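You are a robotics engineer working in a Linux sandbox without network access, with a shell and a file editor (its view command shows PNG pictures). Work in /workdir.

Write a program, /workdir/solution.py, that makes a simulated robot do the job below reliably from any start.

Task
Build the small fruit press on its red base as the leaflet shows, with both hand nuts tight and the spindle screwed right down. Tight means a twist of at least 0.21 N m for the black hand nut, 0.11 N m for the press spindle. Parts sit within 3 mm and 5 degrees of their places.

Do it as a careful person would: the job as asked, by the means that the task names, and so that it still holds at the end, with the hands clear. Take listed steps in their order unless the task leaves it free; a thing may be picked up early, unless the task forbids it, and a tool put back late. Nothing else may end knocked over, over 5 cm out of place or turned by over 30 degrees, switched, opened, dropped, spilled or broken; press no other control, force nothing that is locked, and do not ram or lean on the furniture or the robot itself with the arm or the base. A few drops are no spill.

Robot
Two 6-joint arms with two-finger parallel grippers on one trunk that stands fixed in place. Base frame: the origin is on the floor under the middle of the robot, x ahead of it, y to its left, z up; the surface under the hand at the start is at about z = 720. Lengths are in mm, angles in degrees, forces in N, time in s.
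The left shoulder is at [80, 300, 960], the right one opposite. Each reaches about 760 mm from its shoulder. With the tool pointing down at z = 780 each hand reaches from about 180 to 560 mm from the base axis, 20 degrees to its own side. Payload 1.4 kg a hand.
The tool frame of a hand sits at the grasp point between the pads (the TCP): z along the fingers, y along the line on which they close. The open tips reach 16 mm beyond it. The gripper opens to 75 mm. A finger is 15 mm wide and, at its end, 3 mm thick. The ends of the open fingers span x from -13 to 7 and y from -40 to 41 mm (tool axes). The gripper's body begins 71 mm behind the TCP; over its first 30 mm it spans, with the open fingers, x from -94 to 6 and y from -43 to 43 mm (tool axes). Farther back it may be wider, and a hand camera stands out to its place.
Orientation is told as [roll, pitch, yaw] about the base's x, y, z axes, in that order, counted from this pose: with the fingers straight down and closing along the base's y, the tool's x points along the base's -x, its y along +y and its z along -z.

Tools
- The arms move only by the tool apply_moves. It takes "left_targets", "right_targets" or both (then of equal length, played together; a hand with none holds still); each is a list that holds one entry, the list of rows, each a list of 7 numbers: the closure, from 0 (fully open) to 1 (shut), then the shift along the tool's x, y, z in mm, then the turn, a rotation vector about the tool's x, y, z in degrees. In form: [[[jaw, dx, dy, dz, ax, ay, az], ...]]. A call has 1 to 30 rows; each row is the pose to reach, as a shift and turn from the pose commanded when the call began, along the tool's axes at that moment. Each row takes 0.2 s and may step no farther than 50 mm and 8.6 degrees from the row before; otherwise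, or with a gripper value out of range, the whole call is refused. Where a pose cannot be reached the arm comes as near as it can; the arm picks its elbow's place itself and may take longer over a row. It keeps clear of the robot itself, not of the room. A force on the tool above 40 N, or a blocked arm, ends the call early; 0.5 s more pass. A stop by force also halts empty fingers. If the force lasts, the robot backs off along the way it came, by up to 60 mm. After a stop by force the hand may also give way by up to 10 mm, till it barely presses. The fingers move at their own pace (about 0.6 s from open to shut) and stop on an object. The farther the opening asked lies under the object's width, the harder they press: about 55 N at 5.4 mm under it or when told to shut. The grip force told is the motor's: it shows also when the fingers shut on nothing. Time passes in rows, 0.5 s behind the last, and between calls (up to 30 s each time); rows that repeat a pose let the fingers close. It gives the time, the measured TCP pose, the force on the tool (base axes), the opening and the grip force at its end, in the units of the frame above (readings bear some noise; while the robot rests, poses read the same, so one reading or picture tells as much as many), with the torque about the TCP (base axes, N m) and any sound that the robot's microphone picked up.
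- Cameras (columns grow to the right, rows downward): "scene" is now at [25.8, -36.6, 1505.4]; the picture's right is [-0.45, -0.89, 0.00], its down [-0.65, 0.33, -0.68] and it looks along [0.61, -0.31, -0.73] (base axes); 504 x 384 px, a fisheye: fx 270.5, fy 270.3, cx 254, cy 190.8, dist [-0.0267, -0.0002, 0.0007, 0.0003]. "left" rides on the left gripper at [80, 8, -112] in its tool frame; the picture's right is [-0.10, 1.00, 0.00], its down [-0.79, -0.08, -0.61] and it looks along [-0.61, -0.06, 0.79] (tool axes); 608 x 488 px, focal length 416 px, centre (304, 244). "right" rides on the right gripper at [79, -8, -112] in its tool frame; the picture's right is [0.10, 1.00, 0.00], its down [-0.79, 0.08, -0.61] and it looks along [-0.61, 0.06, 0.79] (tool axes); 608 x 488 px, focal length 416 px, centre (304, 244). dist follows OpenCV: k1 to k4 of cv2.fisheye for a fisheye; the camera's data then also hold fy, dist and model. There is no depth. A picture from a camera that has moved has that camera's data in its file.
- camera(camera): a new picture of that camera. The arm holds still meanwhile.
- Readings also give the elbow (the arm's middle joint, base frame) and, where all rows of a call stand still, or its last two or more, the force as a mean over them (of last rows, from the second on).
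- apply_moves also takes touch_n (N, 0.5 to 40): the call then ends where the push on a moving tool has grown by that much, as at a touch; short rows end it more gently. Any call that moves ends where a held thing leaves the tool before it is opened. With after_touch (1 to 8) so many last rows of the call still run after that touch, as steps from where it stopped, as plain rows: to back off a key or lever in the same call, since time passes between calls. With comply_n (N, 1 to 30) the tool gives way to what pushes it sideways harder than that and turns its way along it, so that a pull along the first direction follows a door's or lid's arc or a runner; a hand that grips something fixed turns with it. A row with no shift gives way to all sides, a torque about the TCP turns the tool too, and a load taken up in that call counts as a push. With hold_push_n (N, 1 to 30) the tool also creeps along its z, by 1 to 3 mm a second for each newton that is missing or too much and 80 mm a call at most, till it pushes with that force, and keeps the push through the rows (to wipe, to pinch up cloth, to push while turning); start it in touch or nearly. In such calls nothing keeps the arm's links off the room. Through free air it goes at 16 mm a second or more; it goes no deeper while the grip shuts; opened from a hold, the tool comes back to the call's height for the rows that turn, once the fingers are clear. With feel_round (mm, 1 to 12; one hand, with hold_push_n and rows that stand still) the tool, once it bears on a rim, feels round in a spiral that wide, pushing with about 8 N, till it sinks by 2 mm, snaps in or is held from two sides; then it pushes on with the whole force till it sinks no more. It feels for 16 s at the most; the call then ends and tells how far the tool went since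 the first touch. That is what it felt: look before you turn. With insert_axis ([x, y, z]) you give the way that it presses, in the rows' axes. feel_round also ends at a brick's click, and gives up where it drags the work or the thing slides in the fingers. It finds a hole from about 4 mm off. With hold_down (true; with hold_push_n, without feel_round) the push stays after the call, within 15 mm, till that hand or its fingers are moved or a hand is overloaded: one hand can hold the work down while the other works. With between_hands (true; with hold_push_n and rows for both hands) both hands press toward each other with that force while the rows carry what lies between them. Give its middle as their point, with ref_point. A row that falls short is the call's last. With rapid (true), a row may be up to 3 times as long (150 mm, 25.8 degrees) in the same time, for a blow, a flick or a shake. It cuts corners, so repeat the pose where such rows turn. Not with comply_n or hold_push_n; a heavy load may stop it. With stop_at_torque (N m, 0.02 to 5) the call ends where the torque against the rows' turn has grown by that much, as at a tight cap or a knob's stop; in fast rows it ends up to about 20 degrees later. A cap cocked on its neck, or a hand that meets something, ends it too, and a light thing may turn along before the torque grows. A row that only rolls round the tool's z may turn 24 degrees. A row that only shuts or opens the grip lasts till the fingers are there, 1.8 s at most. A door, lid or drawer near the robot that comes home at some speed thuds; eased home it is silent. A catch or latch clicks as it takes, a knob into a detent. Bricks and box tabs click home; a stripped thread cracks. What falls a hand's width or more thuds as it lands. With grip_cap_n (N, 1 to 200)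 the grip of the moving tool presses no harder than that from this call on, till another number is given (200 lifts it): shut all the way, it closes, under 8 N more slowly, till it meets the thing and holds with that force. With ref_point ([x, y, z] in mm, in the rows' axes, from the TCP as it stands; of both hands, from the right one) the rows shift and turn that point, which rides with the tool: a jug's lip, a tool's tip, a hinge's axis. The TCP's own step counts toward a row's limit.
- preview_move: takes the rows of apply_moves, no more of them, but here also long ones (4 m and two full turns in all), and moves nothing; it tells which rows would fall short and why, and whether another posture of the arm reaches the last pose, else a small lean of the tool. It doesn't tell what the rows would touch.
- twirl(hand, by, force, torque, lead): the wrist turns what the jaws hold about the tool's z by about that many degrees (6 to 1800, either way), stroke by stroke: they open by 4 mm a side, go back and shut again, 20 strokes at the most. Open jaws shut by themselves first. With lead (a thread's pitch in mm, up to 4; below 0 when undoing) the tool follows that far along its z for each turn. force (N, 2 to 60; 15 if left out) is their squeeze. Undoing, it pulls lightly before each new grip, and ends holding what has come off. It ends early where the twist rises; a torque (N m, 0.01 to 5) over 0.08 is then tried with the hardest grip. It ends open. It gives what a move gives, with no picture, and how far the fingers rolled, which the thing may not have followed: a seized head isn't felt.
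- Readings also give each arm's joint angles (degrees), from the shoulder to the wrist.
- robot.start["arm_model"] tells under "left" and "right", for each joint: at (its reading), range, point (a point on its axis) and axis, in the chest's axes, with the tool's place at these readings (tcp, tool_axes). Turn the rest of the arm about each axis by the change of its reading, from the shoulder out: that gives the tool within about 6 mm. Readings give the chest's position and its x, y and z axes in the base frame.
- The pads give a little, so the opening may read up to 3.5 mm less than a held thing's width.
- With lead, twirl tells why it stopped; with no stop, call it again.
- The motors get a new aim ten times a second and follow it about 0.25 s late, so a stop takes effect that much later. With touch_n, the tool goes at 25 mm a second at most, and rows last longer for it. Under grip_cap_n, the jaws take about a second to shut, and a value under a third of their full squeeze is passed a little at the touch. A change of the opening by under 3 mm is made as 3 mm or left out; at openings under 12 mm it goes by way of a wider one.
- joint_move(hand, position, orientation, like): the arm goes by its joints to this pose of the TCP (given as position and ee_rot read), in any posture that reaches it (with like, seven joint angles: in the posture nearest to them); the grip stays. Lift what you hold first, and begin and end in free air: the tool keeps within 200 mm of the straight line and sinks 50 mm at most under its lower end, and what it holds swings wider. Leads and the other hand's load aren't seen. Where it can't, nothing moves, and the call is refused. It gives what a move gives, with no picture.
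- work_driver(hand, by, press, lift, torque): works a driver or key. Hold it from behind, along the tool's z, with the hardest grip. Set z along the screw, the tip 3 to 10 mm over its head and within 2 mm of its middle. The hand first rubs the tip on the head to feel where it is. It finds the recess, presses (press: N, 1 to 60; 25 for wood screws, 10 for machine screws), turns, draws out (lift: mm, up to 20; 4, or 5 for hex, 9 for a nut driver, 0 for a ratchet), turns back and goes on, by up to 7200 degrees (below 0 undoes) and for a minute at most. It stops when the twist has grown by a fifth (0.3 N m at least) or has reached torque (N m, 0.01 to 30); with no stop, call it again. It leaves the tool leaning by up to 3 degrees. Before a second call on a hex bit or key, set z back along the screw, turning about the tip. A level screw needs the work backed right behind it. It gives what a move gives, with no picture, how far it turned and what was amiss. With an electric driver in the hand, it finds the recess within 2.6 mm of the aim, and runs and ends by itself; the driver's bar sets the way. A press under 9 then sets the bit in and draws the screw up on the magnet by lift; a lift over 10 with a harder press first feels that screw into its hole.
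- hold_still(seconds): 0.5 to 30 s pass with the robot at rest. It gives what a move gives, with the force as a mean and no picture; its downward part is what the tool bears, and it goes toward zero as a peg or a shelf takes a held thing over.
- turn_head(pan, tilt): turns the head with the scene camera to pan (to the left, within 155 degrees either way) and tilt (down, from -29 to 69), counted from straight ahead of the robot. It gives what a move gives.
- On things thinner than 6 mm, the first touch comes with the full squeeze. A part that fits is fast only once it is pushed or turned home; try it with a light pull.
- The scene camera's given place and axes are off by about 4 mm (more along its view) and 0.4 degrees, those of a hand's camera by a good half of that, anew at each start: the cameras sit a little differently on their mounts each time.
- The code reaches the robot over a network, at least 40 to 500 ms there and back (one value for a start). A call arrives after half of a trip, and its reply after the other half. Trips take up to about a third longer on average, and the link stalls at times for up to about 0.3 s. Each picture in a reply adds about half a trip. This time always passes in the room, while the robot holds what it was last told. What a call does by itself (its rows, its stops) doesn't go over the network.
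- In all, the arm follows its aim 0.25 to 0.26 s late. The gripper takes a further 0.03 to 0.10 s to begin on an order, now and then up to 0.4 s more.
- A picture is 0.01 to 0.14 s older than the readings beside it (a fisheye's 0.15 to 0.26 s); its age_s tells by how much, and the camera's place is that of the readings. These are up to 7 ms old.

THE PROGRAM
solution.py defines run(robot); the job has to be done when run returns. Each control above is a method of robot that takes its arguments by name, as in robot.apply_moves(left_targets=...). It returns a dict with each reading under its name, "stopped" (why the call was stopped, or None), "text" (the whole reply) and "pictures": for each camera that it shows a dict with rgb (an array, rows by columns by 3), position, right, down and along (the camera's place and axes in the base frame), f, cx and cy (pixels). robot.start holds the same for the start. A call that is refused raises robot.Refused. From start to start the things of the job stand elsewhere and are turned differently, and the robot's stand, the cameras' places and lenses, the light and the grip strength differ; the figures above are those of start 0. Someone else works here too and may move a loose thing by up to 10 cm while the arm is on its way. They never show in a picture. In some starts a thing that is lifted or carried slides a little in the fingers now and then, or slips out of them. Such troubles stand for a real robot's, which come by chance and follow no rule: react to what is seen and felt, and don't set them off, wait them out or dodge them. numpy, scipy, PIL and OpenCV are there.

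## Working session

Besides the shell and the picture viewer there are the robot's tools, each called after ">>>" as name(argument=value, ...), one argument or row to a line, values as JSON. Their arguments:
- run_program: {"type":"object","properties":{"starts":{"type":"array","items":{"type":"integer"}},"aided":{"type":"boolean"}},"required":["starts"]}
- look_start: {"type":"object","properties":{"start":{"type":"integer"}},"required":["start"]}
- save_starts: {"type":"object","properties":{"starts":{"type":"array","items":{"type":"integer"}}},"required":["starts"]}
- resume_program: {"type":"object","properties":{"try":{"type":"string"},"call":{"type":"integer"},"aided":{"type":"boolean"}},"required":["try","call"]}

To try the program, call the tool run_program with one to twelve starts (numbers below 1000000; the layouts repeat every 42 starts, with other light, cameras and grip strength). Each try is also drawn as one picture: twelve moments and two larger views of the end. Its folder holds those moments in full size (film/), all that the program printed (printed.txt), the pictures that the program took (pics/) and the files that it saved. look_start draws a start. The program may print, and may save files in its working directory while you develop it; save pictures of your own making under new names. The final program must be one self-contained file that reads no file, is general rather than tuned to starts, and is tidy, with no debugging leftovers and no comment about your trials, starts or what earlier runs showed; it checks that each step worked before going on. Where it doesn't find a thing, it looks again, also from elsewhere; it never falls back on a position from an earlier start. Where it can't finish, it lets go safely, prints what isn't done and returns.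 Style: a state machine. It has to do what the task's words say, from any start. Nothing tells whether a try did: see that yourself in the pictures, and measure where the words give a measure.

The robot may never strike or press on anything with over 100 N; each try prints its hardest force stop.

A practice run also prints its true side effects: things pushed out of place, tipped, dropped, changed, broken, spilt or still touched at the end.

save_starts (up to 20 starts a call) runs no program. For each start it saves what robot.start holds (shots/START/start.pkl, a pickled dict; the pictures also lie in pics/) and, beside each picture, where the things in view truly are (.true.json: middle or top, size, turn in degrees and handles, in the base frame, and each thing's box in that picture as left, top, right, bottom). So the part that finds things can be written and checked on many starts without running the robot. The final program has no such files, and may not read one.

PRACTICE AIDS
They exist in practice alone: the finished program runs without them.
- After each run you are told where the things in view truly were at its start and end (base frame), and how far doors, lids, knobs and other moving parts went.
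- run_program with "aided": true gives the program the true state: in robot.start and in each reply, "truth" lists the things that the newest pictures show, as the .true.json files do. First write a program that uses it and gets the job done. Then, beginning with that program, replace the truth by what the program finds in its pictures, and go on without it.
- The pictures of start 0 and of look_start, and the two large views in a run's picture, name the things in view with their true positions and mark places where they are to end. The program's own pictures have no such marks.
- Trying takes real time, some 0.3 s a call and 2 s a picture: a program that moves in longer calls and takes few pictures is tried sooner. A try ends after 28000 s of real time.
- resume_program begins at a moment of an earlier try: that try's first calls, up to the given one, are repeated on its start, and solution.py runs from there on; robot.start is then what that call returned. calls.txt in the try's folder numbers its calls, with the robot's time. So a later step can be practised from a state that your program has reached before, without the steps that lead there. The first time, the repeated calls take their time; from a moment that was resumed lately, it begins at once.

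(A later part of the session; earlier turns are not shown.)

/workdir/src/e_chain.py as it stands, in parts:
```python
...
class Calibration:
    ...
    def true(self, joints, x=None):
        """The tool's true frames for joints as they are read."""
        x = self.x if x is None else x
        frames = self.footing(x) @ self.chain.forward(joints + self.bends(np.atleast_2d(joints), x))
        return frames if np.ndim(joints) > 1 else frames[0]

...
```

```bash
cd /workdir && cat src/d_view.py src/e_chain.py
```

```text
# ---------------------------------------------------------------- finding shapes in pictures

EDGE_STRENGTH = 0.035
BINS = 16


class View:
    """One picture with its lens."""

    def __init__(self, picture):
        self.rgb = cv2.GaussianBlur(np.asarray(picture["rgb"], np.float32), (0, 0), 0.6)
        self.height, self.width = self.rgb.shape[:2]
        self.focal = np.array([picture["f"], picture.get("fy", picture["f"])])
        self.centre = np.array([picture["cx"], picture["cy"]]) - 0.5
        self.bend = picture["dist"] if picture.get("model") == "fisheye" else None
        axes = np.array([picture[key] for key in ("right", "down", "along")], float).T
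        self.told = pose(picture["position"], Rotation.from_matrix(axes).as_matrix())
        self.floor = 0.2 * float(self.rgb.mean())
        self.maps = {}

    def project(self, points):
        flat = points[..., :2] / np.maximum(points[..., 2:], 1.0)
        if self.bend is not None:
            r = np.maximum(np.linalg.norm(flat, axis=-1, keepdims=True), 1e-9)
            angle = np.arctan(r)
            flat = flat / r * angle * (1 + sum(k * angle ** (2 * i + 2) for i, k in enumerate(self.bend)))
        return flat * self.focal + self.centre

    def within(self, pixels, border=3):
        return ((pixels > border) & (pixels < (self.width - 1 - border, self.height - 1 - border))).all(-1)

    def colours(self, pixels):
        pixels = np.asarray(pixels, np.float32)
        grid = pixels.reshape(len(pixels), -1, 2)
        found = cv2.remap(self.rgb, grid, None, cv2.INTER_LINEAR, borderMode=cv2.BORDER_REPLICATE)
        return found.reshape(pixels.shape[:-1] + (3,))

    def edge_map(self, tint, sector):
        """How much each pixel looks like an edge of this tint whose normal lies in this sector."""
        key = (tuple(tint), sector if tint.any() else sector % (BINS // 2))
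        if "slopes" not in self.maps:
            level = cv2.GaussianBlur(self.rgb.mean(2), (0, 0), 2)[..., None] + self.floor
            self.maps["slopes"] = [cv2.Sobel(self.rgb, cv2.CV_32F, 1 - i, i) / 8 / level for i in (0, 1)]
        if key not in self.maps:
            gx, gy = self.maps["slopes"]
            c, s = compass(sector * 360.0 / BINS)[:2].astype(np.float32)
            across, along = gx * c + gy * s, gy * c - gx * s
            if tint.any():
                across, along = across @ tint.astype(np.float32), np.abs(along @ tint.astype(np.float32))
            else:
                across, along = np.linalg.norm(across, axis=2), np.linalg.norm(along, axis=2)
            clean = np.maximum(across - 1.5 * along, 0)
            self.maps[key] = cv2.GaussianBlur(clean / (clean + 2 * EDGE_STRENGTH), (0, 0), 1.0)
        return self.maps[key]


class Trace:
    """The visible edge samples of a shape in a view.

    The shape's frame and those of the screens, (shape, frame, margin), are in the camera's frame.
    """

    def __init__(self, view, shape, frame, screens=(), border=3):
        self.view = view
        eye = inv(frame)[:3, 3]
        points, sides = shape.seen_from(eye)
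        placed = carry(frame, points)
        pixels = view.project(placed)
        along = view.project(carry(frame, points + 0.5 * shape.tangents)) - pixels
        scale = 0.5 * view.focal[0] / np.linalg.norm(placed, axis=1)
        keep = (placed[:, 2] > 20) & view.within(pixels, border) & (np.linalg.norm(along, axis=1) > 0.2 * scale)
        keep[keep] = ~shape.hides(points[keep], eye)
        for screen, where, margin in screens:
            back = inv(where)
            keep[keep] = ~screen.hides(carry(back, placed[keep]), back[:3, 3], margin)
        normals = unit(along)[:, ::-1] * (1, -1)
        own = view.project(carry(frame, points + 0.5 * sides)) - pixels
        normals *= np.where((own * normals).sum(1) < 0, -1, 1)[:, None]
        self.index = np.flatnonzero(keep)
        self.points, self.pixels, self.normals = points[keep], pixels[keep], normals[keep]
        self.tints = shape.tints[keep]

    def offsets(self, frame):
        """How far each sample moves along its normal when the shape goes to this frame."""
        return ((self.view.project(carry(frame, self.points)) - self.pixels) * self.normals).sum(1)

    def scan(self, reach):
        """Finds the edges that cross each sample's normal."""
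        steps = np.arange(-np.ceil(reach) - 1.0, np.ceil(reach) + 1.01, 0.5)
        if not len(self.points):
            self.places = self.strengths = np.zeros((0, 1))
            return
        line = self.pixels[:, None] + steps[:, None] * self.normals[:, None]
        beside = (self.normals[:, ::-1] * (1, -1))[:, None]
        profile = sum(self.view.colours(line + k * beside) for k in (-1.5, -0.5, 0.5, 1.5)) / 4
        slope = profile[:, 2:] - profile[:, :-2]
        slope[:, 1:-1] = (slope[:, :-2] + 2 * slope[:, 1:-1] + slope[:, 2:]) / 4
        signed = self.tints.any(1)[:, None]
        slope = np.where(signed, (slope * self.tints[:, None]).sum(2), np.linalg.norm(slope, axis=2))
        before, here, after = slope[:, :-2], slope[:, 1:-1], slope[:, 2:]
        peak = (here > before) & (here >= after) & (here > 0)
        self.places = steps[2:-2] + 0.25 * (before - after) / np.minimum(before - 2 * here + after, -1e-6) * peak
        self.strengths = peak * here / (profile[:, 2:-2].mean(2) + self.view.floor)

    def match(self, offsets, spread):
        """The likeliest edge for each sample, and the weight it deserves."""
        merit = self.strengths / (self.strengths + 4 * EDGE_STRENGTH)
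        best = (merit * np.exp(-0.5 * ((self.places - offsets[:, None]) / spread) ** 2)).argmax(1)
        rows = np.arange(len(best))
        places, strengths = self.places[rows, best], self.strengths[rows, best]
        weights = np.clip(strengths / EDGE_STRENGTH - 0.4, 0, 1)
        return places, weights * np.maximum(1 - ((places - offsets) / (2.5 * spread)) ** 2, 0) ** 2

    def votes(self, reach):
        """The mean edge response for every shift of the samples by up to reach pixels."""
        total = np.zeros((2 * reach + 1, 2 * reach + 1), np.float32)
        sectors = np.round(np.arctan2(self.normals[:, 1], self.normals[:, 0]) * BINS / (2 * np.pi)).astype(int)
        for (u, v), tint, sector in zip(np.round(self.pixels).astype(int), self.tints, sectors % BINS):
            left, top = max(u - reach, 0), max(v - reach, 0)
            part = self.view.edge_map(tint, sector)[top:max(v + reach + 1, 0), left:max(u + reach + 1, 0)]
            left, top = left - u + reach, top - v + reach
            total[top:top + part.shape[0], left:left + part.shape[1]] += part
        return total / max(len(self.pixels), 1)


class Fit:
    """Adjusts parameters, under a Gaussian prior about zero, till shapes lie on a view's edges.

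    scene(parameters) gives the shapes' frames in the camera's frame; the shapes hide each other.
    """

    def __init__(self, view, shapes, scene, sigma, screens=(), start=None):
        self.view, self.shapes, self.scene, self.screens = view, shapes, scene, list(screens)
        self.sigma = np.asarray(sigma, float)
        self.x = np.zeros(len(self.sigma)) if start is None else np.array(start, float)
        self.covariance = np.diag(self.sigma ** 2)
        self.found = self.expected = np.zeros(len(shapes))

    def traces(self, border=3):
        frames = self.scene(self.x)
        bodies = [(shape, frame, -0.25) for shape, frame in zip(self.shapes, frames)]
        return [Trace(self.view, shape, frame, bodies[:i] + bodies[i + 1:] + self.screens, border)
                for i, (shape, frame, _) in enumerate(bodies)]

    def slopes(self, measure):
        here = measure(self.x)
        return here, np.array([(measure(self.x + 0.01 * e) - here) / 0.01 for e in np.eye(len(self.x))]).T

    def step(self, slopes, misses, weights):
        normal = slopes.T @ (slopes * weights[:, None]) + np.diag(self.sigma ** -2)
        self.covariance = np.linalg.inv(normal)
        self.x = self.x + self.covariance @ (slopes.T @ (weights * misses) - self.x / self.sigma ** 2)

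    def search(self, reach, starts=None, which=0):
        """Slides one shape over the picture from each start and moves it to the best place."""
        best = (-1.0, self.x, None, None)
        for start in [self.x] if starts is None else starts:
            self.x = np.array(start, float)
            trace = self.traces()[which]
            if len(trace.points) >= 8:
                votes = trace.votes(reach)
                v, u = np.unravel_index(votes.argmax(), votes.shape)
                if votes[v, u] > best[0]:
                    best = (float(votes[v, u]), self.x, trace, np.array([u, v]) - reach)
        score, self.x, trace, shift = best
        if trace is not None:
            goal = (trace.pixels + shift).ravel()
            for _ in range(3):
                here, slopes = self.slopes(
                    lambda x: self.view.project(carry(self.scene(x)[which], trace.points)).ravel())
                self.step(slopes, goal - here, np.full(len(goal), 10.0 / len(goal)))
        return score

    def refine(self, spreads=(3.0, 1.5, 0.8, 0.6)):
        for spread in spreads:
            traces = self.traces()
            for trace in traces:
                trace.scan(2.5 * spread + 1)

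            def measure(x):
                return np.concatenate([t.offsets(frame) for t, frame in zip(traces, self.scene(x))])

            for _ in range(4):
                pairs = [t.match(t.offsets(frame), spread) for t, frame in zip(traces, self.scene(self.x))]
                places, weights = (np.concatenate(column) for column in zip(*pairs))
                here, slopes = self.slopes(measure)
                self.step(slopes, places - here, weights / (2 * spread) ** 2)
        self.found = np.array([(weights > 0.3).sum() for _, weights in pairs])
        self.expected = np.array([len(weights) for _, weights in pairs])
        return self

    @property
    def share(self):
        """For each shape, the part of its visible samples that lie on edges."""
        return self.found / np.maximum(self.expected, 1)


# ---------------------------------------------------------------- arm kinematics and calibration

LEVER = np.array([1, 1, 1, 200, 200, 200.0])


class Chain:
    """An arm's kinematics as its motors tell them. Works on stacks of joint vectors."""

    def __init__(self, start, side):
        model = start["arm_model"][side]
        chest = pose(start["chest position"], Rotation.from_matrix(np.transpose(start["chest axes"])).as_matrix())
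        real = np.linalg.norm(model["axis"], axis=1) > 0.5
        self.rest = np.array(model["at"])[real]
        self.low, self.high = np.array(model["range"])[real].T
        self.points = carry(chest, np.array(model["point"])[real])
        self.axes = unit(np.array(model["axis"])[real] @ chest[:3, :3].T)
        self.tool = chest @ pose(model["tcp"], Rotation.from_matrix(np.transpose(model["tool_axes"])).as_matrix())

    def links(self, joints):
        """The tool's frames, and the joints' axes and points."""
        angles = np.radians(np.atleast_2d(joints) - self.rest)[..., None, None]
        frame = np.tile(np.eye(4), (len(angles), 1, 1))
        axes, points = [], []
        for i, (axis, point) in enumerate(zip(self.axes, self.points)):
            axes.append(frame[:, :3, :3] @ axis)
            points.append(frame[:, :3, :3] @ point + frame[:, :3, 3])
            spin = np.zeros((4, 4))
            spin[:3, :3] = np.cross(np.eye(3), axis)
            spin[:3, 3] = np.cross(point, axis)
            frame = frame @ (np.eye(4) + np.sin(angles[:, i]) * spin + (1 - np.cos(angles[:, i])) * (spin @ spin))
        return frame @ self.tool, np.stack(axes, 1), np.stack(points, 1)

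    def forward(self, joints):
        frames = self.links(joints)[0]
        return frames if np.ndim(joints) > 1 else frames[0]

    def solve(self, frames, seed):
        """The joints nearest to the seed for each frame, and by how much they miss it."""
        goals = np.reshape(frames, (-1, 4, 4))
        joints = np.array(np.broadcast_to(seed, (len(goals), 6)), float)
        miss = np.full(len(goals), np.inf)
        for _ in range(30):
            busy = np.flatnonzero(miss > 0.01)
            if not len(busy):
                break
            tool, axes, points = self.links(joints[busy])
            turn = Rotation.from_matrix(goals[busy, :3, :3] @ tool[:, :3, :3].transpose(0, 2, 1)).as_rotvec()
            error = np.hstack([goals[busy, :3, 3] - tool[:, :3, 3], turn]) * LEVER
            miss[busy] = np.linalg.norm(error, axis=1)
            rates = np.concatenate([np.cross(axes, tool[:, None, :3, 3] - points), axes], 2) * LEVER
            step = np.linalg.solve(rates @ rates.transpose(0, 2, 1) + 25 * np.eye(6), rates @ error[..., None])
            step = np.degrees(step[..., 0])
            step /= np.maximum(np.abs(step).max(1, keepdims=True) / 25, 1)
            joints[busy] = np.clip(joints[busy] + step, self.low, self.high)
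        return (joints, miss) if np.ndim(frames) > 2 else (joints[0], miss[0])

    def slack(self, joints):
        """How many degrees the tightest joint has left; a stretched elbow counts as tight."""
        room = np.minimum(joints - self.low, self.high - joints)
        room[..., 2] -= 20
        return room.min(-1)

    def weight(self, joints):
        """The rough torque of the arm's own weight on each joint."""
        tool, axes, points = self.links(joints)
        hand = tool[:, :3, 3] + tool[:, :3, :3] @ (-40, 0, -100)
        masses = [(1.4, (points[:, 1] + points[:, 2]) / 2), (1.0, (points[:, 2] + points[:, 3]) / 2),
                  (0.45, points[:, 4]), (0.4, points[:, 5]), (0.75, hand)]
        torque = np.zeros((len(tool), 6))
        for link, (mass, place) in enumerate(masses, 2):
            levers = np.cross(place[:, None] - points[:, :link], -Z)
            torque[:, :link] += 0.00981 * mass * (axes[:, :link] * levers).sum(2)
        return torque


class Calibration:
    """Where the hand and its camera truly are, learnt from pictures of the press's base.

    Parameters: joint offsets, joint scale errors, sag under weight, the arm's footing, the camera's mount.
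    """

    SIGMA = np.r_[1.5, 1.0, 1.5, 3, 3, 3, [0.3] * 6, 0.01, 0.08, 0.3, 0.3, 0.3, 0.01, 8, 8, 3, 0.1, 0.1, 0.5,
                  2, 2, 2, 0.3, 0.3, 0.3]
    SCATTER = np.array([0.5, 0.5, 0.5, 0.1, 0.1, 0.1])

    def __init__(self, chain, mount, base):
        self.chain, self.told_mount, self.base = chain, mount, base
        self.x = np.zeros(len(self.SIGMA))
        self.prior = self.x.copy(), np.diag(self.SIGMA ** -2)
        self.covariance = np.diag(self.SIGMA ** 2)
        self.sightings = []

    def mount(self, x=None):
        return self.told_mount @ twist((self.x if x is None else x)[24:])

    def bends(self, joints, x):
        sag = self.chain.weight(joints) - (0, 8.5, 5.6, 0.5, 0, 0)
        return x[:6] + x[6:12] * np.radians(joints - self.chain.rest) + x[12:18] * sag

    def footing(self, x):
        return pose(self.base[:3, 3]) @ twist(x[18:24]) @ pose(-self.base[:3, 3])

    def true(self, joints, x=None):
        """The tool's true frames for joints as they are read."""
        x = self.x if x is None else x
        frames = self.footing(x) @ self.chain.forward(joints + self.bends(np.atleast_2d(joints), x))
        return frames if np.ndim(joints) > 1 else frames[0]

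    def joints(self, frames, seed):
        """The joints to be read when the tool truly is at these frames, and the misses."""
        goals = inv(self.footing(self.x)) @ np.reshape(frames, (-1, 4, 4))
        bent, miss = self.chain.solve(goals, seed)
        joints = bent - self.bends(bent - self.bends(bent, self.x), self.x)
        return (joints, miss) if np.ndim(frames) > 2 else (joints[0], miss[0])

    def doubt(self, joints):
        """The standard deviations of the camera's pose, as a twist in its own frame."""
        back = inv(self.true(joints) @ self.mount())
        slopes = np.array([untwist(back @ self.true(joints, x) @ self.mount(x))
                           for x in self.x + 0.01 * np.eye(len(self.x))]).T / 0.01
        return np.sqrt(np.diag(slopes @ self.covariance @ slopes.T) + self.SCATTER ** 2)

    def learn_mount(self, offset, covariance):
        mean, information = self.prior
        mean[24:], information[24:, 24:] = offset, np.linalg.inv(covariance)
        self.x[24:] = offset

    def learn(self, joints, camera, covariance):
        """Adds a measured camera pose and fits the parameters anew."""
        self.sightings.append((joints, camera, np.linalg.cholesky(np.linalg.inv(covariance + np.diag(self.SCATTER ** 2))).T))
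        joints, cameras, weights = (np.array(column) for column in zip(*self.sightings))
        backs = np.linalg.inv(cameras)

        def misses(x):
            off = backs @ self.true(joints, x) @ self.mount(x)
            off = np.hstack([off[:, :3, 3], Rotation.from_matrix(off[:, :3, :3]).as_rotvec(degrees=True)])
            return (weights @ off[..., None])[..., 0]

        mean, information = self.prior
        for turn in range(3):
            here = misses(self.x)
            trust = np.repeat(1 / np.sqrt(1 + (turn > 0) * (here ** 2).sum(1) / 16), 6)
            slopes = np.array([misses(x) - here for x in self.x + 0.01 * np.eye(len(self.x))]) / 0.01
            slopes = slopes.reshape(len(self.x), -1) * trust
            self.covariance = np.linalg.inv(slopes @ slopes.T + information)
            self.x = self.x - self.covariance @ (slopes @ (trust * here.ravel()) + information @ (self.x - mean))
```

```bash
cd /workdir && cat dev/models0.py dev/dims.py dev/t4.py dev/t8.py dev/lib1.py dev/mm.py dev/zoom.py
```

```text
import sys; sys.path.insert(0,'/workdir/dev')
exec(open('/workdir/src/a_geom.py').read()+open('/workdir/src/b_shape.py').read()+open('/workdir/src/d_view.py').read())
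import pickle
MOUNT={'left':pose((79.5,7.77,-112.4),Rotation.from_euler('xyz',[-37.75,0,95.6],degrees=True).as_matrix()),'right':pose((79.5,-7.77,-112.4),Rotation.from_euler('xyz',[-37.75,0,84.4],degrees=True).as_matrix())}
BP=dict(rc=64.8,hw=16,ht=6.5,wall=2.6,zp=48,ro=90,ri=85.5,zr=37,px=95,py=125,zpl=18,sx=77,sy=109.3,sz=19.5,sr=5,yp=106,rp=8.8,zs=175.8,rs=5,zt=202.2,zf=26)
def base(d,solids=True):
    s=Shape(); g=type('o',(),d)
    for k in range(10):
        F=upright(0,0,g.zp,36*k)@pose((g.rc,0,0))
        s.rectangle(F,g.ht,g.hw,LIGHTER,(3,7),inside=False); s.rectangle(F,g.ht+g.wall,g.hw+g.wall,LIGHTER,(3,7))
        if solids:
          for sg in (1,-1):
            s.box(F@pose((sg*(g.ht+g.wall/2),0,0)),g.wall/2,g.hw+g.wall,g.zf-g.zp,0); s.box(F@pose((0,sg*(g.hw+g.wall/2),0)),g.ht,g.wall/2,g.zf-g.zp,0)
    s.circle((0,0,g.zr),g.ro,ANY,72); s.circle((0,0,g.zr),g.ri,LIGHTER,72,inside=False)
    s.rectangle(pose((0,0,g.zpl)),g.px,g.py,ANY,(16,20))
    for a in (1,-1):
        for b in (1,-1): s.circle((a*g.sx,b*g.sy,g.sz),g.sr,LIGHTER,10)
        y=a*g.yp
        s.outline((0,y,28),(0,y,g.zs-2),g.rp,DARKER,22); s.circle((0,y,g.zs),g.rp,DARKER,12); s.outline((0,y,g.zs+3),(0,y,g.zt-2),g.rs,ANY,5); s.circle((0,y,g.zt),g.rs,ANY,8)
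        if solids: s.drum(0,y,g.rp,18,g.zs); s.drum(0,y,g.rs,g.zs,g.zt)
    if solids: s.tube(g.ri,g.ro,18,g.zr); s.box(np.eye(4),g.px,g.py,0,g.zpl)
    return s
def gripper(op):
    s=Shape()
    for sg in (1,-1):
        f=lambda pts:[(x,sg*(op/2+y),z) for x,y,z in pts]
        s.hull(f([(7,0,16),(7,3,16),(-2,0,16),(-2,3,16),(7,5.5,-14),(7,0,-14),(-27,0,-14),(-27,3,-14)]))
        s.hull(f([(7,5.5,-14),(7,0,-14),(-27,0,-14),(-27,3,-14),(7,23,-48),(7,23,-64),(7,3,-64),(-70,3,-64),(-70,6,-64)]))
    s.box(pose((-42,0,0)),52,45,-100,-60)
    return s
def draw(view,traces,sc=2,crop=None):
    im=cv2.resize((255*(view.rgb[...,::-1]/255).clip(0,1)**0.7).astype('u1'),None,fx=sc,fy=sc,interpolation=cv2.INTER_CUBIC)
    for t in traces:
        t.scan(3); pl,w=t.match(np.zeros(len(t.points)),0.7)
        for p,ww in zip(t.pixels,w): cv2.circle(im,tuple(np.round(((p+0.5)*sc-0.5)*8).astype(int)),8,(0,255,0) if ww>0.3 else (255,0,255),-1,cv2.LINE_AA,3)
    return im[::-1,::-1] if view.bend is None else im
from models0 import *
def fit_dims(builder,d,free,items,spreads=(2,1.5,1,0.8,0.6,0.6),sig=(50,50,50,30,30,30),pri=3.,verbose=True):
    """items: [view, frame(cam<-body), screens, optional basis(6xk, body-frame twists)]; frames are updated in place"""
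    d=dict(d)
    for sp in spreads:
        S=builder(d); Sd=[builder({**d,k:d[k]+0.05},False) for k in free]
        H=np.eye(len(free))/pri**2; g=np.zeros(len(free)); keep=[]; tot=[0,0]; rr=[]
        for it in items:
            v,F,scr=it[:3]; Bs=it[3] if len(it)>3 else np.eye(6)
            t=Trace(v,S,F,scr); t.scan(2.5*sp+1)
            if len(t.points)<5: continue
            pl,w=t.match(np.zeros(len(t.points)),sp); tot[0]+=(w>0.3).sum(); tot[1]+=len(w); rr+=list(pl[w>0.3]); w=w/(2*sp)**2
            eye=inv(F)[:3,3]
            Jd=np.array([((v.project(carry(F,s.seen_from(eye)[0][t.index]))-t.pixels)*t.normals).sum(1)/0.05 for s in Sd]).T
            if Bs.shape[1]:
                Jp=np.array([t.offsets(F@twist(0.01*e))/0.01 for e in Bs.T]).T
                A=np.linalg.inv(Jp.T@(Jp*w[:,None])+np.diag((Bs.T@np.array(sig,float))**-2.)); Bm=Jp.T@(Jd*w[:,None]); a=Jp.T@(w*pl)
                H-=Bm.T@A@Bm; g-=Bm.T@A@a; keep.append((it,A,Bm,a,Bs))
            H+=Jd.T@(Jd*w[:,None]); g+=Jd.T@(w*pl)
        dd=np.linalg.solve(H,g)
        for it,A,Bm,a,Bs in keep: it[1]=it[1]@twist(Bs@(A@(a-Bm@dd)))
        for k,x in zip(free,dd): d[k]+=x
    if verbose: print({k:round(float(d[k]),2) for k in free},'share',round(tot[0]/tot[1],2),'rms',round(float(np.std(rr)),2))
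    return d
from dims import *
BQ=dict(r0=55.7,r1=58.3,r2=71.3,r3=73.9,zi=48,zo=48,zw=48,w0=16,w1=18.6,ro=90,ri=85.5,zr=37,px=95,py=125,zpl=18,yp=106,rp=8.8,zs=175.8,rs=5,zt=202.2,zf=26,rf=50)
def base2(d,solids=True):
    s=Shape(); g=type('o',(),d)
    for k in range(10):
        F=upright(0,0,0,36*k); R=F[:3,:3]
        for r,z,sg in ((g.r0,g.zi,1),(g.r1,g.zi,-1),(g.r2,g.zo,1),(g.r3,g.zo,-1)): s.line(*carry(F,[(r,-15,z),(r,15,z)]),sg*R[:,0],LIGHTER,7)
        s.line(*carry(F,[(g.r0,-15,g.zf),(g.r0,15,g.zf)]),Z,DARKER,5)
        for a in (1,-1):
            for w,sg in ((g.w0,1),(g.w1,-1)): s.line(*carry(F,[(59,a*w,g.zw),(71,a*w,g.zw)]),a*sg*R[:,1],LIGHTER,3)
            if solids: s.box(F@pose((64.8,a*(g.w0+g.w1)/2,0)),9,(g.w1-g.w0)/2,20,g.zw)
        if solids:
            s.box(F@pose(((g.r0+g.r1)/2,0,0)),(g.r1-g.r0)/2,g.w0,20,g.zi); s.box(F@pose(((g.r2+g.r3)/2,0,0)),(g.r3-g.r2)/2,g.w0,20,g.zo)
    s.circle((0,0,g.zr),g.ro,ANY,72); s.circle((0,0,g.zr),g.ri,LIGHTER,72,inside=False)
    s.rectangle(pose((0,0,g.zpl)),g.px,g.py,ANY,(16,20))
    for a in (1,-1):
        y=a*g.yp
        s.outline((0,y,28),(0,y,g.zs-2),g.rp,DARKER,22); s.circle((0,y,g.zs),g.rp,DARKER,12); s.outline((0,y,g.zs+3),(0,y,g.zt-2),g.rs,ANY,5); s.circle((0,y,g.zt),g.rs,ANY,8)
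        if solids: s.drum(0,y,g.rp,18,g.zs); s.drum(0,y,g.rs,g.zs,g.zt)
    if solids: s.tube(g.ri,g.ro,18,g.zr); s.box(np.eye(4),g.px,g.py,0,g.zpl)
    return s
if __name__=='__main__':
  out=pickle.load(open('t2.pkl','rb')); res=pickle.load(open('t3.pkl','rb'))
  for run in ('007_start0','007_start1'):
    L=pickle.load(open(f'../runs/{run}/log.pkl','rb')); items=[]
    for i in range(2,46):
        side,op,W,x=out[run,i]; v=View(L[i]['pictures'][side]); items.append([v,res[run,i],[(gripper(op),inv(MOUNT[side]),3)]])
    free=[k for k in BQ if k not in('yp','zpl','rf')]
    for part in (items[:22],items[22:]):
        d=fit_dims(base2,BQ,free,part,spreads=(1.5,1.5,1.5,1,1,0.8,0.6,0.6))
    if run=='007_start0':
        it=items[5]; c=it[0].project(carry(it[1],[(0,0,48)]))[0]; u,v=int(607-c[0]),int(487-c[1])
        im=(255*(L[7]['pictures']['left']['rgb'][::-1,::-1,::-1]/255)**0.6).astype('u1')[v-70:v+100,u-120:u+120]
        cv2.imwrite('m.png',cv2.resize(im,None,fx=5,fy=5,interpolation=cv2.INTER_CUBIC))
from dims import *
FP=dict(xf=7.,yt=3,zt=16,y1=5.5,z1=-14,y2=22.5,z2=-48,xb0=-2,xb1=-43,yb=0.5,yi=0,dy=0,zb=-33,xa=9,xc=9)
def grip(op):
  def build(d,solids=True):
    s=Shape(); g=type('o',(),d)
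    for sg in (1,-1):
        f=lambda pts:np.array([(x,sg*(op/2+y),z) for x,y,z in pts])
        s.line(*f([(g.xf,g.yt,g.zt),(g.xf,g.y1,g.z1)]),-sg*Y,DARKER,10)
        s.line(*f([(g.xf,g.y1,g.z1),(g.xf,g.y2,g.z2)]),-sg*Y,DARKER,14)
        s.line(*f([(g.xf,0.3,g.zt),(g.xf,2.7,g.zt)]),-Z,DARKER,2)
        if op>40:
            s.line(*f([(g.xb0,g.yi,g.zt),(g.xb1,g.yb,g.zb)]),sg*Y,DARKER,14)
            s.line(*f([(g.xf,g.yi,g.zt),(g.xb0,g.yi,g.zt)]),-Z,DARKER,3)
    return s
  return build
if __name__=='__main__':
  items=[]; 
  for run in ('007_start0','007_start1'):
    L=pickle.load(open(f'../runs/{run}/log.pkl','rb'))
    for side,rng in (('left',range(2,24)),('right',range(24,46))):
        for i in rng: items.append((run+side,side,View(L[i]['pictures'][side]),75*(1-[0,0,0.3,0.6,0.85,0,1][(i-2)%22%7])))
  for i in range(2,40):
    s=pickle.load(open(f'../shots/{i}/start.pkl','rb'))
    for side in MOUNT: items.append((str(i)+side,side,View(s['pictures'][side]),75))
  keys=sorted({i[0] for i in items}); M={k:np.zeros(6) for k in keys}; d=dict(FP)
  for key,side,v,op in items:
    if op==75:
        f=Fit(v,[grip(75)(d)],lambda x:[inv(MOUNT[side]@twist(x))],[2,2,2,.3,.3,.3]); f.search(20); f.refine((4,2,1)); M[key]=f.x
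  free=['xf','yt','zt','y1','z1','y2','xb0','xb1','yb','yi']; n=len(free)
  for sp in (2,2,1.5,1,1,0.8,0.6):
    N=n+6*len(keys); H=np.diag(np.r_[[1/4.]*n,np.tile(np.array([2,2,2,.25,.25,.25])**-2.,len(keys))]); g=-H@np.r_[[d[k]-FP[k] for k in free],np.concatenate([M[k] for k in keys])]; rr=[];W=[]
    for key,side,v,op in items:
        S=grip(op)(d); F=inv(MOUNT[side]@twist(M[key])); t=Trace(v,S,F); t.scan(2.5*sp+1); pl,w=t.match(np.zeros(len(t.points)),sp); rr+=list(pl[w>.3]); W+=list(w>.3); w=w/(2*sp)**2
        J=np.array([((v.project(carry(F,grip(op)({**d,k:d[k]+.05}).points[t.index]))-t.pixels)*t.normals).sum(1)/.05 for k in free]+[t.offsets(inv(MOUNT[side]@twist(M[key]+.01*e)))/.01 for e in np.eye(6)]).T
        ix=np.r_[np.arange(n),n+6*keys.index(key)+np.arange(6)]; H[np.ix_(ix,ix)]+=J.T@(J*w[:,None]); g[ix]+=J.T@(w*pl)
    dx=np.linalg.solve(H,g)
    for k,x in zip(free,dx): d[k]+=x
    for i,k in enumerate(keys): M[k]=M[k]+dx[n+6*i:][:6]
  print({k:round(float(d[k]),2) for k in free},np.std(rr),np.mean(W)); A=np.array(list(M.values())); print(A.mean(0).round(2),A.std(0).round(2))
  for k in keys[:4]: print(k,M[k].round(2))
  ims=[draw(items[i][2],[Trace(items[i][2],grip(items[i][3])(d),inv(MOUNT[items[i][1]]@twist(M[items[i][0]])))])[200:660] for i in (0,25)]
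  cv2.imwrite('m.png',np.vstack(ims))
import numpy as np, pickle
from scipy.spatial.transform import Rotation as Rot
R0=np.diag([-1.,1,-1])
def rpy(r,p,y): return Rot.from_euler('xyz',[r,p,y],degrees=True).as_matrix()@R0
J=[0,1,3,4,5,6]
class Kin:
    def __init__(s,start,side):
        m=start['arm_model'][side]
        C=np.array(start['chest axes']).T; c=np.array(start['chest position'])
        s.q0=np.array(m['at'])[J]; s.rng=np.array(m['range'])[J]
        s.pt=np.array(m['point'])[J]@C.T+c; s.ax=np.array(m['axis'])[J]@C.T
        s.ax/=np.linalg.norm(s.ax,axis=1)[:,None]
        s.p0=C@np.array(m['tcp'])+c; s.R0=Rot.from_matrix(C@np.array(m['tool_axes']).T).as_matrix()
    def fk(s,q):
        R=np.eye(3); t=np.zeros(3); A=[];P=[]
        for i in range(6):
            A.append(R@s.ax[i]); P.append(R@s.pt[i]+t)
            Ri=Rot.from_rotvec(s.ax[i]*np.radians(q[i]-s.q0[i])).as_matrix()
            t=t+R@(s.pt[i]-Ri@s.pt[i]); R=R@Ri
        p=R@s.p0+t
        A=np.array(A);P=np.array(P)
        return p,R@s.R0,np.vstack([np.cross(A,p-P).T,A.T]),P
    def ik(s,p,R,q=None):
        q=np.array(s.q0 if q is None else q,float)
        for it in range(60):
            p1,R1,Jm,_=s.fk(q)
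            e=np.r_[p-p1,200*Rot.from_matrix(R@R1.T).as_rotvec()]
            if np.linalg.norm(e)<0.05: break
            Jm=Jm*np.array([1,1,1,200,200,200])[:,None]
            dq=np.degrees(np.linalg.solve(Jm.T@Jm+25*np.eye(6),Jm.T@e))
            q=np.clip(q+dq*min(1,20/np.abs(dq).max()),s.rng[:,0],s.rng[:,1])
        return q,np.linalg.norm(e)
class Arm:
    def __init__(s,robot,side):
        s.r=robot; s.side=side; s.last=robot.start; s.sync(); s.jaw=0.; s.k=Kin(robot.start,side) if 'arm_model' in robot.start else None
    def sync(s):
        s.p=np.array(s.last[s.side+'_position'],float); s.R=rpy(*s.last[s.side+'_ee_rot'])
    def go(s,p,R=None,jaw=None,step=40,hold=0,**kw):
        R=s.R if R is None else R; p=np.array(p,float)
        if jaw is not None: s.jaw=jaw
        if s.k and s.k.ik(p,R)[1]>0.5: print('unreachable',p); return None
        d=s.R.T@(p-s.p); w=Rot.from_matrix(s.R.T@R).as_rotvec(degrees=True)
        n=int(max(1,np.ceil(np.linalg.norm(d)/step),np.ceil(np.linalg.norm(w)/8)))
        rows=[[s.jaw,*(d*k/n),*(w*k/n)] for k in range(1,n+1)]
        rows+= [rows[-1]]*hold
        s.last=s.r.apply_moves(**{s.side+'_targets':[[list(map(float,r)) for r in rows]]},**kw)
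        s.p,s.R=p,R
        if s.last['stopped'] or 'out of reach' in s.last['text']: print('STOP',s.last['stopped'],[l for l in s.last['text'].split('\n') if 'reach' in l]); s.sync()
        return s.last
LOG=[]
def snap(robot,cam):
    r=robot.camera(camera=cam); LOG.append(r); pickle.dump(LOG,open('log.pkl','wb')); return r
import sys,cv2,numpy as np
# usage: mm.py out cols rot(0/1) files...
out,cols,rot=sys.argv[1],int(sys.argv[2]),int(sys.argv[3]); ims=[]
for f in sys.argv[4:]:
    im=cv2.imread(f)
    if rot: im=im[::-1,::-1].copy()
    if im.shape[:2]!=(488,608): im=cv2.resize(im,(608,488))
    cv2.putText(im,f.split('/')[-1],(4,14),0,0.5,(0,255,255),1); ims.append(im)
while len(ims)%cols: ims.append(ims[0]*0)
cv2.imwrite(out,np.vstack([np.hstack(ims[i:i+cols]) for i in range(0,len(ims),cols)]))
import sys,cv2,numpy as np
# zoom.py out scale gamma file x0 y0 x1 y1 [file ...]   (coords in 180deg-rotated picture)
out,sc,g=sys.argv[1],float(sys.argv[2]),float(sys.argv[3]); a=sys.argv[4:]; ims=[]
for i in range(0,len(a),5):
    im=cv2.imread(a[i])[::-1,::-1]; x0,y0,x1,y1=map(int,a[i+1:i+5])
    c=cv2.resize(im[y0:y1,x0:x1],None,fx=sc,fy=sc,interpolation=cv2.INTER_CUBIC)
    ims.append((255*(c/255.)**g).astype(np.uint8))
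h=max(i.shape[0] for i in ims)
cv2.imwrite(out,np.hstack([np.pad(i,((0,h-i.shape[0]),(0,4),(0,0))) for i in ims]))
```

View /workdir/start0/pics/000_scene.png

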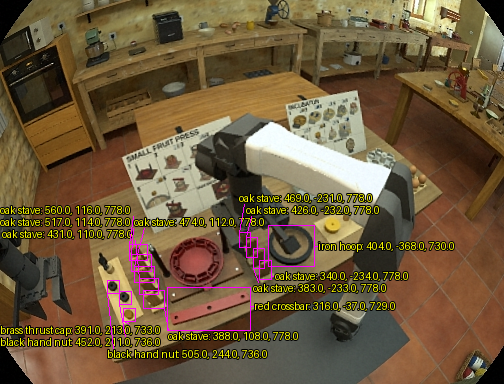

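```bash
cd /workdir && cat dev/t5.py dev/t6.py dev/t2.py dev/t3.py; ls runs/005_start0/pics runs/006_start0/pics runs/008_start0/pics | grep png | tr '\n' ' '; cat solution.py | tail -25; python3 -c "
import json;d=json.load(open('shots/0/pics/000_scene.true.json'));print(json.dumps(d)[:3500])"
```

```text
from t4 import *
from kin import Kin
BQ.update(r0=54.7,r1=57.3,r2=71.9,r3=74.4,zi=49,zo=49,zw=46.9,w0=15.75,w1=18.65,zf=25.8,zs=175.7,zt=202.1,rp=8.7)
B=base2(BQ)
out=pickle.load(open('t2.pkl','rb')); res=pickle.load(open('t3.pkl','rb')); D={}
for run in ('007_start0','007_start1'):
    L=pickle.load(open(f'../runs/{run}/log.pkl','rb'))
    for i in range(2,46):
        side,op,W,x=out[run,i]; v=View(L[i]['pictures'][side]); k=Kin(L[0],side)
        f=Fit(v,[B],lambda x:[inv(twist(x))@res[run,i]],[8,8,8,4,4,4],[(gripper(op),inv(MOUNT[side]),3)]).refine((2,1.5,1,0.8,0.6,0.6))
        T=v.told@inv(MOUNT[side]); q,e=k.ik(T[:3,3],T[:3,:3])
        D.setdefault((run,side),[]).append((q,v.told,f.scene(f.x)[0],W,k,np.sqrt(np.diag(f.covariance))))
pickle.dump(D,open('t5.pkl','wb'))
from models0 import *
from scipy.optimize import least_squares
np.set_printoptions(precision=2,suppress=True,linewidth=170)
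D=pickle.load(open('t5.pkl','rb'))
def grav(k,q):
    p,R,Jm,P=k.fk(q); A=Jm[3:].T
    ms=[(1.4,(P[1]+P[2])/2,1),(1.0,(P[2]+P[3])/2,2),(0.45,P[4],3),(0.4,P[5],4),(0.75,p+R@[-40,0,-100],5)]
    return np.array([sum(A[j]@np.cross(c-P[j],[0,0,-9.81*m])/1000 for m,c,l in ms if l>=j) for j in range(6)])
for key,rows in D.items():
  side=key[1]; k=rows[0][4]; print(key,'fit sd',np.mean([r[5] for r in rows],0))
  G=[grav(k,r[0]) for r in rows]; S=[np.sign(b[0]-a[0]) for a,b in zip(rows[:1]+rows,rows)]
  for mode in range(4):
    def res(x):
        o=[]
        for (q,told,CB,W,_,_),g,s in zip(rows,G,S):
            p,R=k.fk(q)[:2]; p2,R2=k.fk(q+x[:6]+x[15:21]*g*(mode>0)+x[21:27]*s*(mode>1)+x[27:33]*np.radians(q-k.q0)*(mode>2))[:2]
            C=pose(p2,R2)@inv(pose(p,R))@told@twist(x[6:12]); Wb=shifted(W,x[12:15])@upright(0,0,0,x[33])
            e=untwist(inv(C@inv(MOUNT[side]))@Wb@inv(CB)@inv(MOUNT[side])); o+=list(e/[1,1,1,.3,.3,.3])
        return np.r_[o,x/np.r_[[5]*6,2,2,2,.3,.3,.3,8,8,2,[3]*6,[1]*6,[2]*6,1]]
    s=least_squares(res,np.zeros(34)); e=s.fun[:-34].reshape(-1,6)*[1,1,1,.3,.3,.3]
    print(' mode',mode,'rms',e.std(0),'off',s.x[:6],'mount',s.x[6:12],'base',s.x[12:15]); 
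    if mode>0: print('     g',s.x[15:21],'bl',s.x[21:27],'scale',s.x[27:33])
print(np.mean(G,0),np.std(G,0))
from models0 import *
import time
B=base(BP); out={}; ims=[]
for run,b0 in (('007_start0',(476,-58,0)),('007_start1',(476,-58,0))):
    L=pickle.load(open(f'../runs/{run}/log.pkl','rb'))
    v=View(L[1]['pictures']['scene'])
    f=Fit(v,[B],lambda x:[inv(v.told)@upright(b0[0]+x[0],b0[1]+x[1],720,x[2])],[50,50,10])
    sc=f.search(30,[(0,0,a) for a in range(-12,13,4)]); f.refine((1.5,0.8,0.6)); print(run,sc,f.x,f.share); W=v.told@f.scene(f.x)[0]
    for i in range(2,46):
        side='left' if i<24 else 'right'; t0=time.time()
        v=View(L[i]['pictures'][side]); op=75*(1-[0,0,0.3,0.6,0.85,0,1][(i-2)%22%7])
        G=(gripper(op),inv(MOUNT[side]),3)
        f=Fit(v,[B],lambda x,v=v:[inv(v.told@twist(x))@W],[8,8,8,4,4,4],[G])
        sc=f.search(60,[(0,0,0,0,0,a) for a in (-6,-3,0,3,6)]); f.refine((5,3,1.5,0.8,0.6))
        print(i,round(sc,2),np.round(f.x,1),f.found,np.round(f.share,2),round(time.time()-t0,1))
        out[run,i]=(side,op,W,f.x)
        if i in (2,30): ims.append(draw(v,f.traces())[200:])
pickle.dump(out,open('t2.pkl','wb')); cv2.imwrite('m.png',np.vstack(ims[:2]))
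from dims import *
out=pickle.load(open('t2.pkl','rb')); res={}
for run in ('007_start0','007_start1'):
    L=pickle.load(open(f'../runs/{run}/log.pkl','rb')); items=[]
    for i in range(2,46):
        side,op,W,x=out[run,i]; v=View(L[i]['pictures'][side]); items.append([v,inv(v.told@twist(x))@W,[(gripper(op),inv(MOUNT[side]),3)]])
    free=[k for k in BP if k not in('yp','zf','zpl')]
    for part in (items[:22],items[22:]):
        d=fit_dims(base,BP,free,part,spreads=(1.5,1.5,1,1,0.8,0.6,0.6))
    for i,it in enumerate(items): res[run,i+2]=it[1]
pickle.dump(res,open('t3.pkl','wb'))
B=base(d); it=items[8]
cv2.imwrite('m.png',draw(it[0],[Trace(it[0],B,it[1],it[2])],3)[500:,200:1700])
000_left.png 000_right.png 000_scene.png 003_scene.png 006_left.png 009_left.png 011_left.png 013_left.png 016_left.png 018_left.png 020_left.png 023_left.png 025_left.png 029_right.png 031_right.png 033_right.png 036_right.png 038_right.png 040_right.png 000_left.png 000_right.png 000_scene.png 006_left.png 011_left.png 013_left.png 016_left.png 018_left.png 025_right.png 000_left.png 000_right.png 000_scene.png 051_right.png 054_right.png 056_right.png 058_right.png         rows=[[s.jaw,*(d*k/n),*(w*k/n)] for k in range(1,n+1)]
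        rows+= [rows[-1]]*hold
        s.last=s.r.apply_moves(**{s.side+'_targets':[[list(map(float,r)) for r in rows]]},**kw)
        s.p,s.R=p,R
        if s.last['stopped'] or 'out of reach' in s.last['text']: print('STOP',s.last['stopped'],[l for l in s.last['text'].split('\n') if 'reach' in l]); s.sync()
        return s.last
LOG=[]
def snap(robot,cam):
    r=robot.camera(camera=cam); LOG.append(r); pickle.dump(LOG,open('log.pkl','wb')); return r
def run(robot):
    a=Arm(robot,'right'); out=[]
    a.go([400,-200,1000],rpy(0,-25,20)); a.go([450,-100,960],rpy(0,-25,30))
    q0,_=a.k.ik(a.p,a.R)
    def to(q,tag,hold=0):
        p,R=a.k.fk(q)[:2]; r=a.go(p,R,hold=hold)
        out.append((tag,q.copy(),a.k.ik(np.array(r['right_position']),rpy(*r['right_ee_rot']),q)[0],r['right_wrist_force'],r['right_moment'],r['t']))
    for k in [1,2,3,4,5,6,7,8,7,6,5,4,3,2,1,0,-1,-2,-3,-4,-3,-2,-1,0,0,0]:
        to(q0+0.15*k*np.array([1,1,1,2,2,2]),'ramp')
    for k in [3,3,3,-3,-3,-3,0,0,0,3,0,0]:
        to(q0+k,'big')
    pickle.dump(out,open('log.pkl','wb'))
    for side,poses in (('right',[([340,-370,800],(0,-20,0)),([335,-370,765],(0,-45,0)),([400,-470,790],(0,-35,80)),([480,-350,830],(0,-20,0)),([510,-350,900],(0,-30,0))]),):
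        a.go([330,-370,950],rpy(0,-10,0))
        for p,o in poses:
            if a.go(p,rpy(*o),hold=1): robot.camera(camera=side)
{"time_s": 0.0, "things": [{"name": "brass thrust cap", "centre": [391.0, 213.0, 733.0], "size": [30.0, 30.0, 14.0], "yaw": -81.0, "tilt": 0, "foot_top_z": [726.0, 740.0], "box": [123, 308, 135, 321]}, {"name": "oak stave", "centre": [388.0, 108.0, 778.0], "size": [12.0, 31.0, 100.0], "yaw": 3.0, "tilt": 0, "foot_top_z": [728.0, 828.0], "box": [143, 290, 164, 308]}, {"name": "oak stave", "centre": [431.0, 110.0, 778.0], "size": [12.0, 31.0, 100.0], "yaw": 3.0, "tilt": 0, "foot_top_z": [728.0, 828.0], "box": [139, 278, 158, 294]}, {"name": "iron hoop", "centre": [404.0, -368.0, 730.0], "size": [153.0, 153.0, 20.0], "yaw": -100.0, "tilt": 0, "foot_top_z": [720.0, 740.0], "box": [268, 225, 314, 266]}, {"name": "oak stave", "centre": [474.0, 112.0, 778.0], "size": [12.0, 31.0, 100.0], "yaw": 3.0, "tilt": 0, "foot_top_z": [728.0, 828.0], "box": [134, 266, 154, 282]}, {"name": "oak stave", "centre": [517.0, 114.0, 778.0], "size": [12.0, 31.0, 100.0], "yaw": 3.0, "tilt": 0, "foot_top_z": [728.0, 828.0], "box": [131, 254, 151, 271]}, {"name": "wooden plunger", "centre": [575.0, -355.0, 789.0], "size": [104.0, 104.0, 139.0], "yaw": -92.0, "tilt": 0, "foot_top_z": [720.0, 859.0]}, {"name": "oak stave", "centre": [383.0, -233.0, 778.0], "size": [12.0, 31.0, 100.0], "yaw": 1.0, "tilt": 0, "foot_top_z": [728.0, 828.0], "box": [253, 248, 264, 268]}, {"name": "oak stave", "centre": [426.0, -232.0, 778.0], "size": [12.0, 31.0, 100.0], "yaw": 1.0, "tilt": 0, "foot_top_z": [728.0, 828.0], "box": [246, 237, 257, 257]}, {"name": "oak stave", "centre": [560.0, 116.0, 778.0], "size": [12.0, 31.0, 100.0], "yaw": 3.0, "tilt": 0, "foot_top_z": [728.0, 828.0], "box":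 [129, 244, 147, 260]}, {"name": "oak stave", "centre": [469.0, -231.0, 778.0], "size": [12.0, 31.0, 100.0], "yaw": 1.0, "tilt": 0, "foot_top_z": [728.0, 828.0], "box": [239, 232, 250, 247]}, {"name": "oak stave", "centre": [512.0, -230.0, 778.0], "size": [12.0, 31.0, 100.0], "yaw": 1.0, "tilt": 0, "foot_top_z": [728.0, 828.0]}, {"name": "oak stave", "centre": [340.0, -234.0, 778.0], "size": [12.0, 31.0, 100.0], "yaw": 1.0, "tilt": 0, "foot_top_z": [728.0, 828.0], "box": [259, 260, 271, 279]}, {"name": "red crossbar", "centre": [316.0, -37.0, 729.0], "size": [244.0, 34.0, 18.0], "yaw": -95.0, "tilt": 0, "foot_top_z": [720.0, 738.0], "box": [167, 287, 250, 330]}, {"name": "black hand nut", "centre": [452.0, 211.0, 736.0], "size": [32.0, 32.0, 20.0], "yaw": -81.0, "tilt": 0, "foot_top_z": [726.0, 746.0], "box": [119, 291, 131, 304]}, {"name": "black hand nut", "centre": [505.0, 244.0, 736.0], "size": [32.0, 32.0, 20.0], "yaw": -81.0, "tilt": 0, "foot_top_z": [726.0, 746.0], "box": [107, 280, 119, 293]}]}
```

```bash
cd /workdir && python3 dev/mm.py dev/m.png 3 1 runs/006_start0/pics/{006_left,011_left,013_left,016_left,018_left,025_right}.png && python3 dev/mm.py dev/m2.png 3 1 runs/008_start0/pics/{051,054,056,058}_right.png runs/005_start0/pics/{029,031}_right.png
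```

```text
(no output)
```

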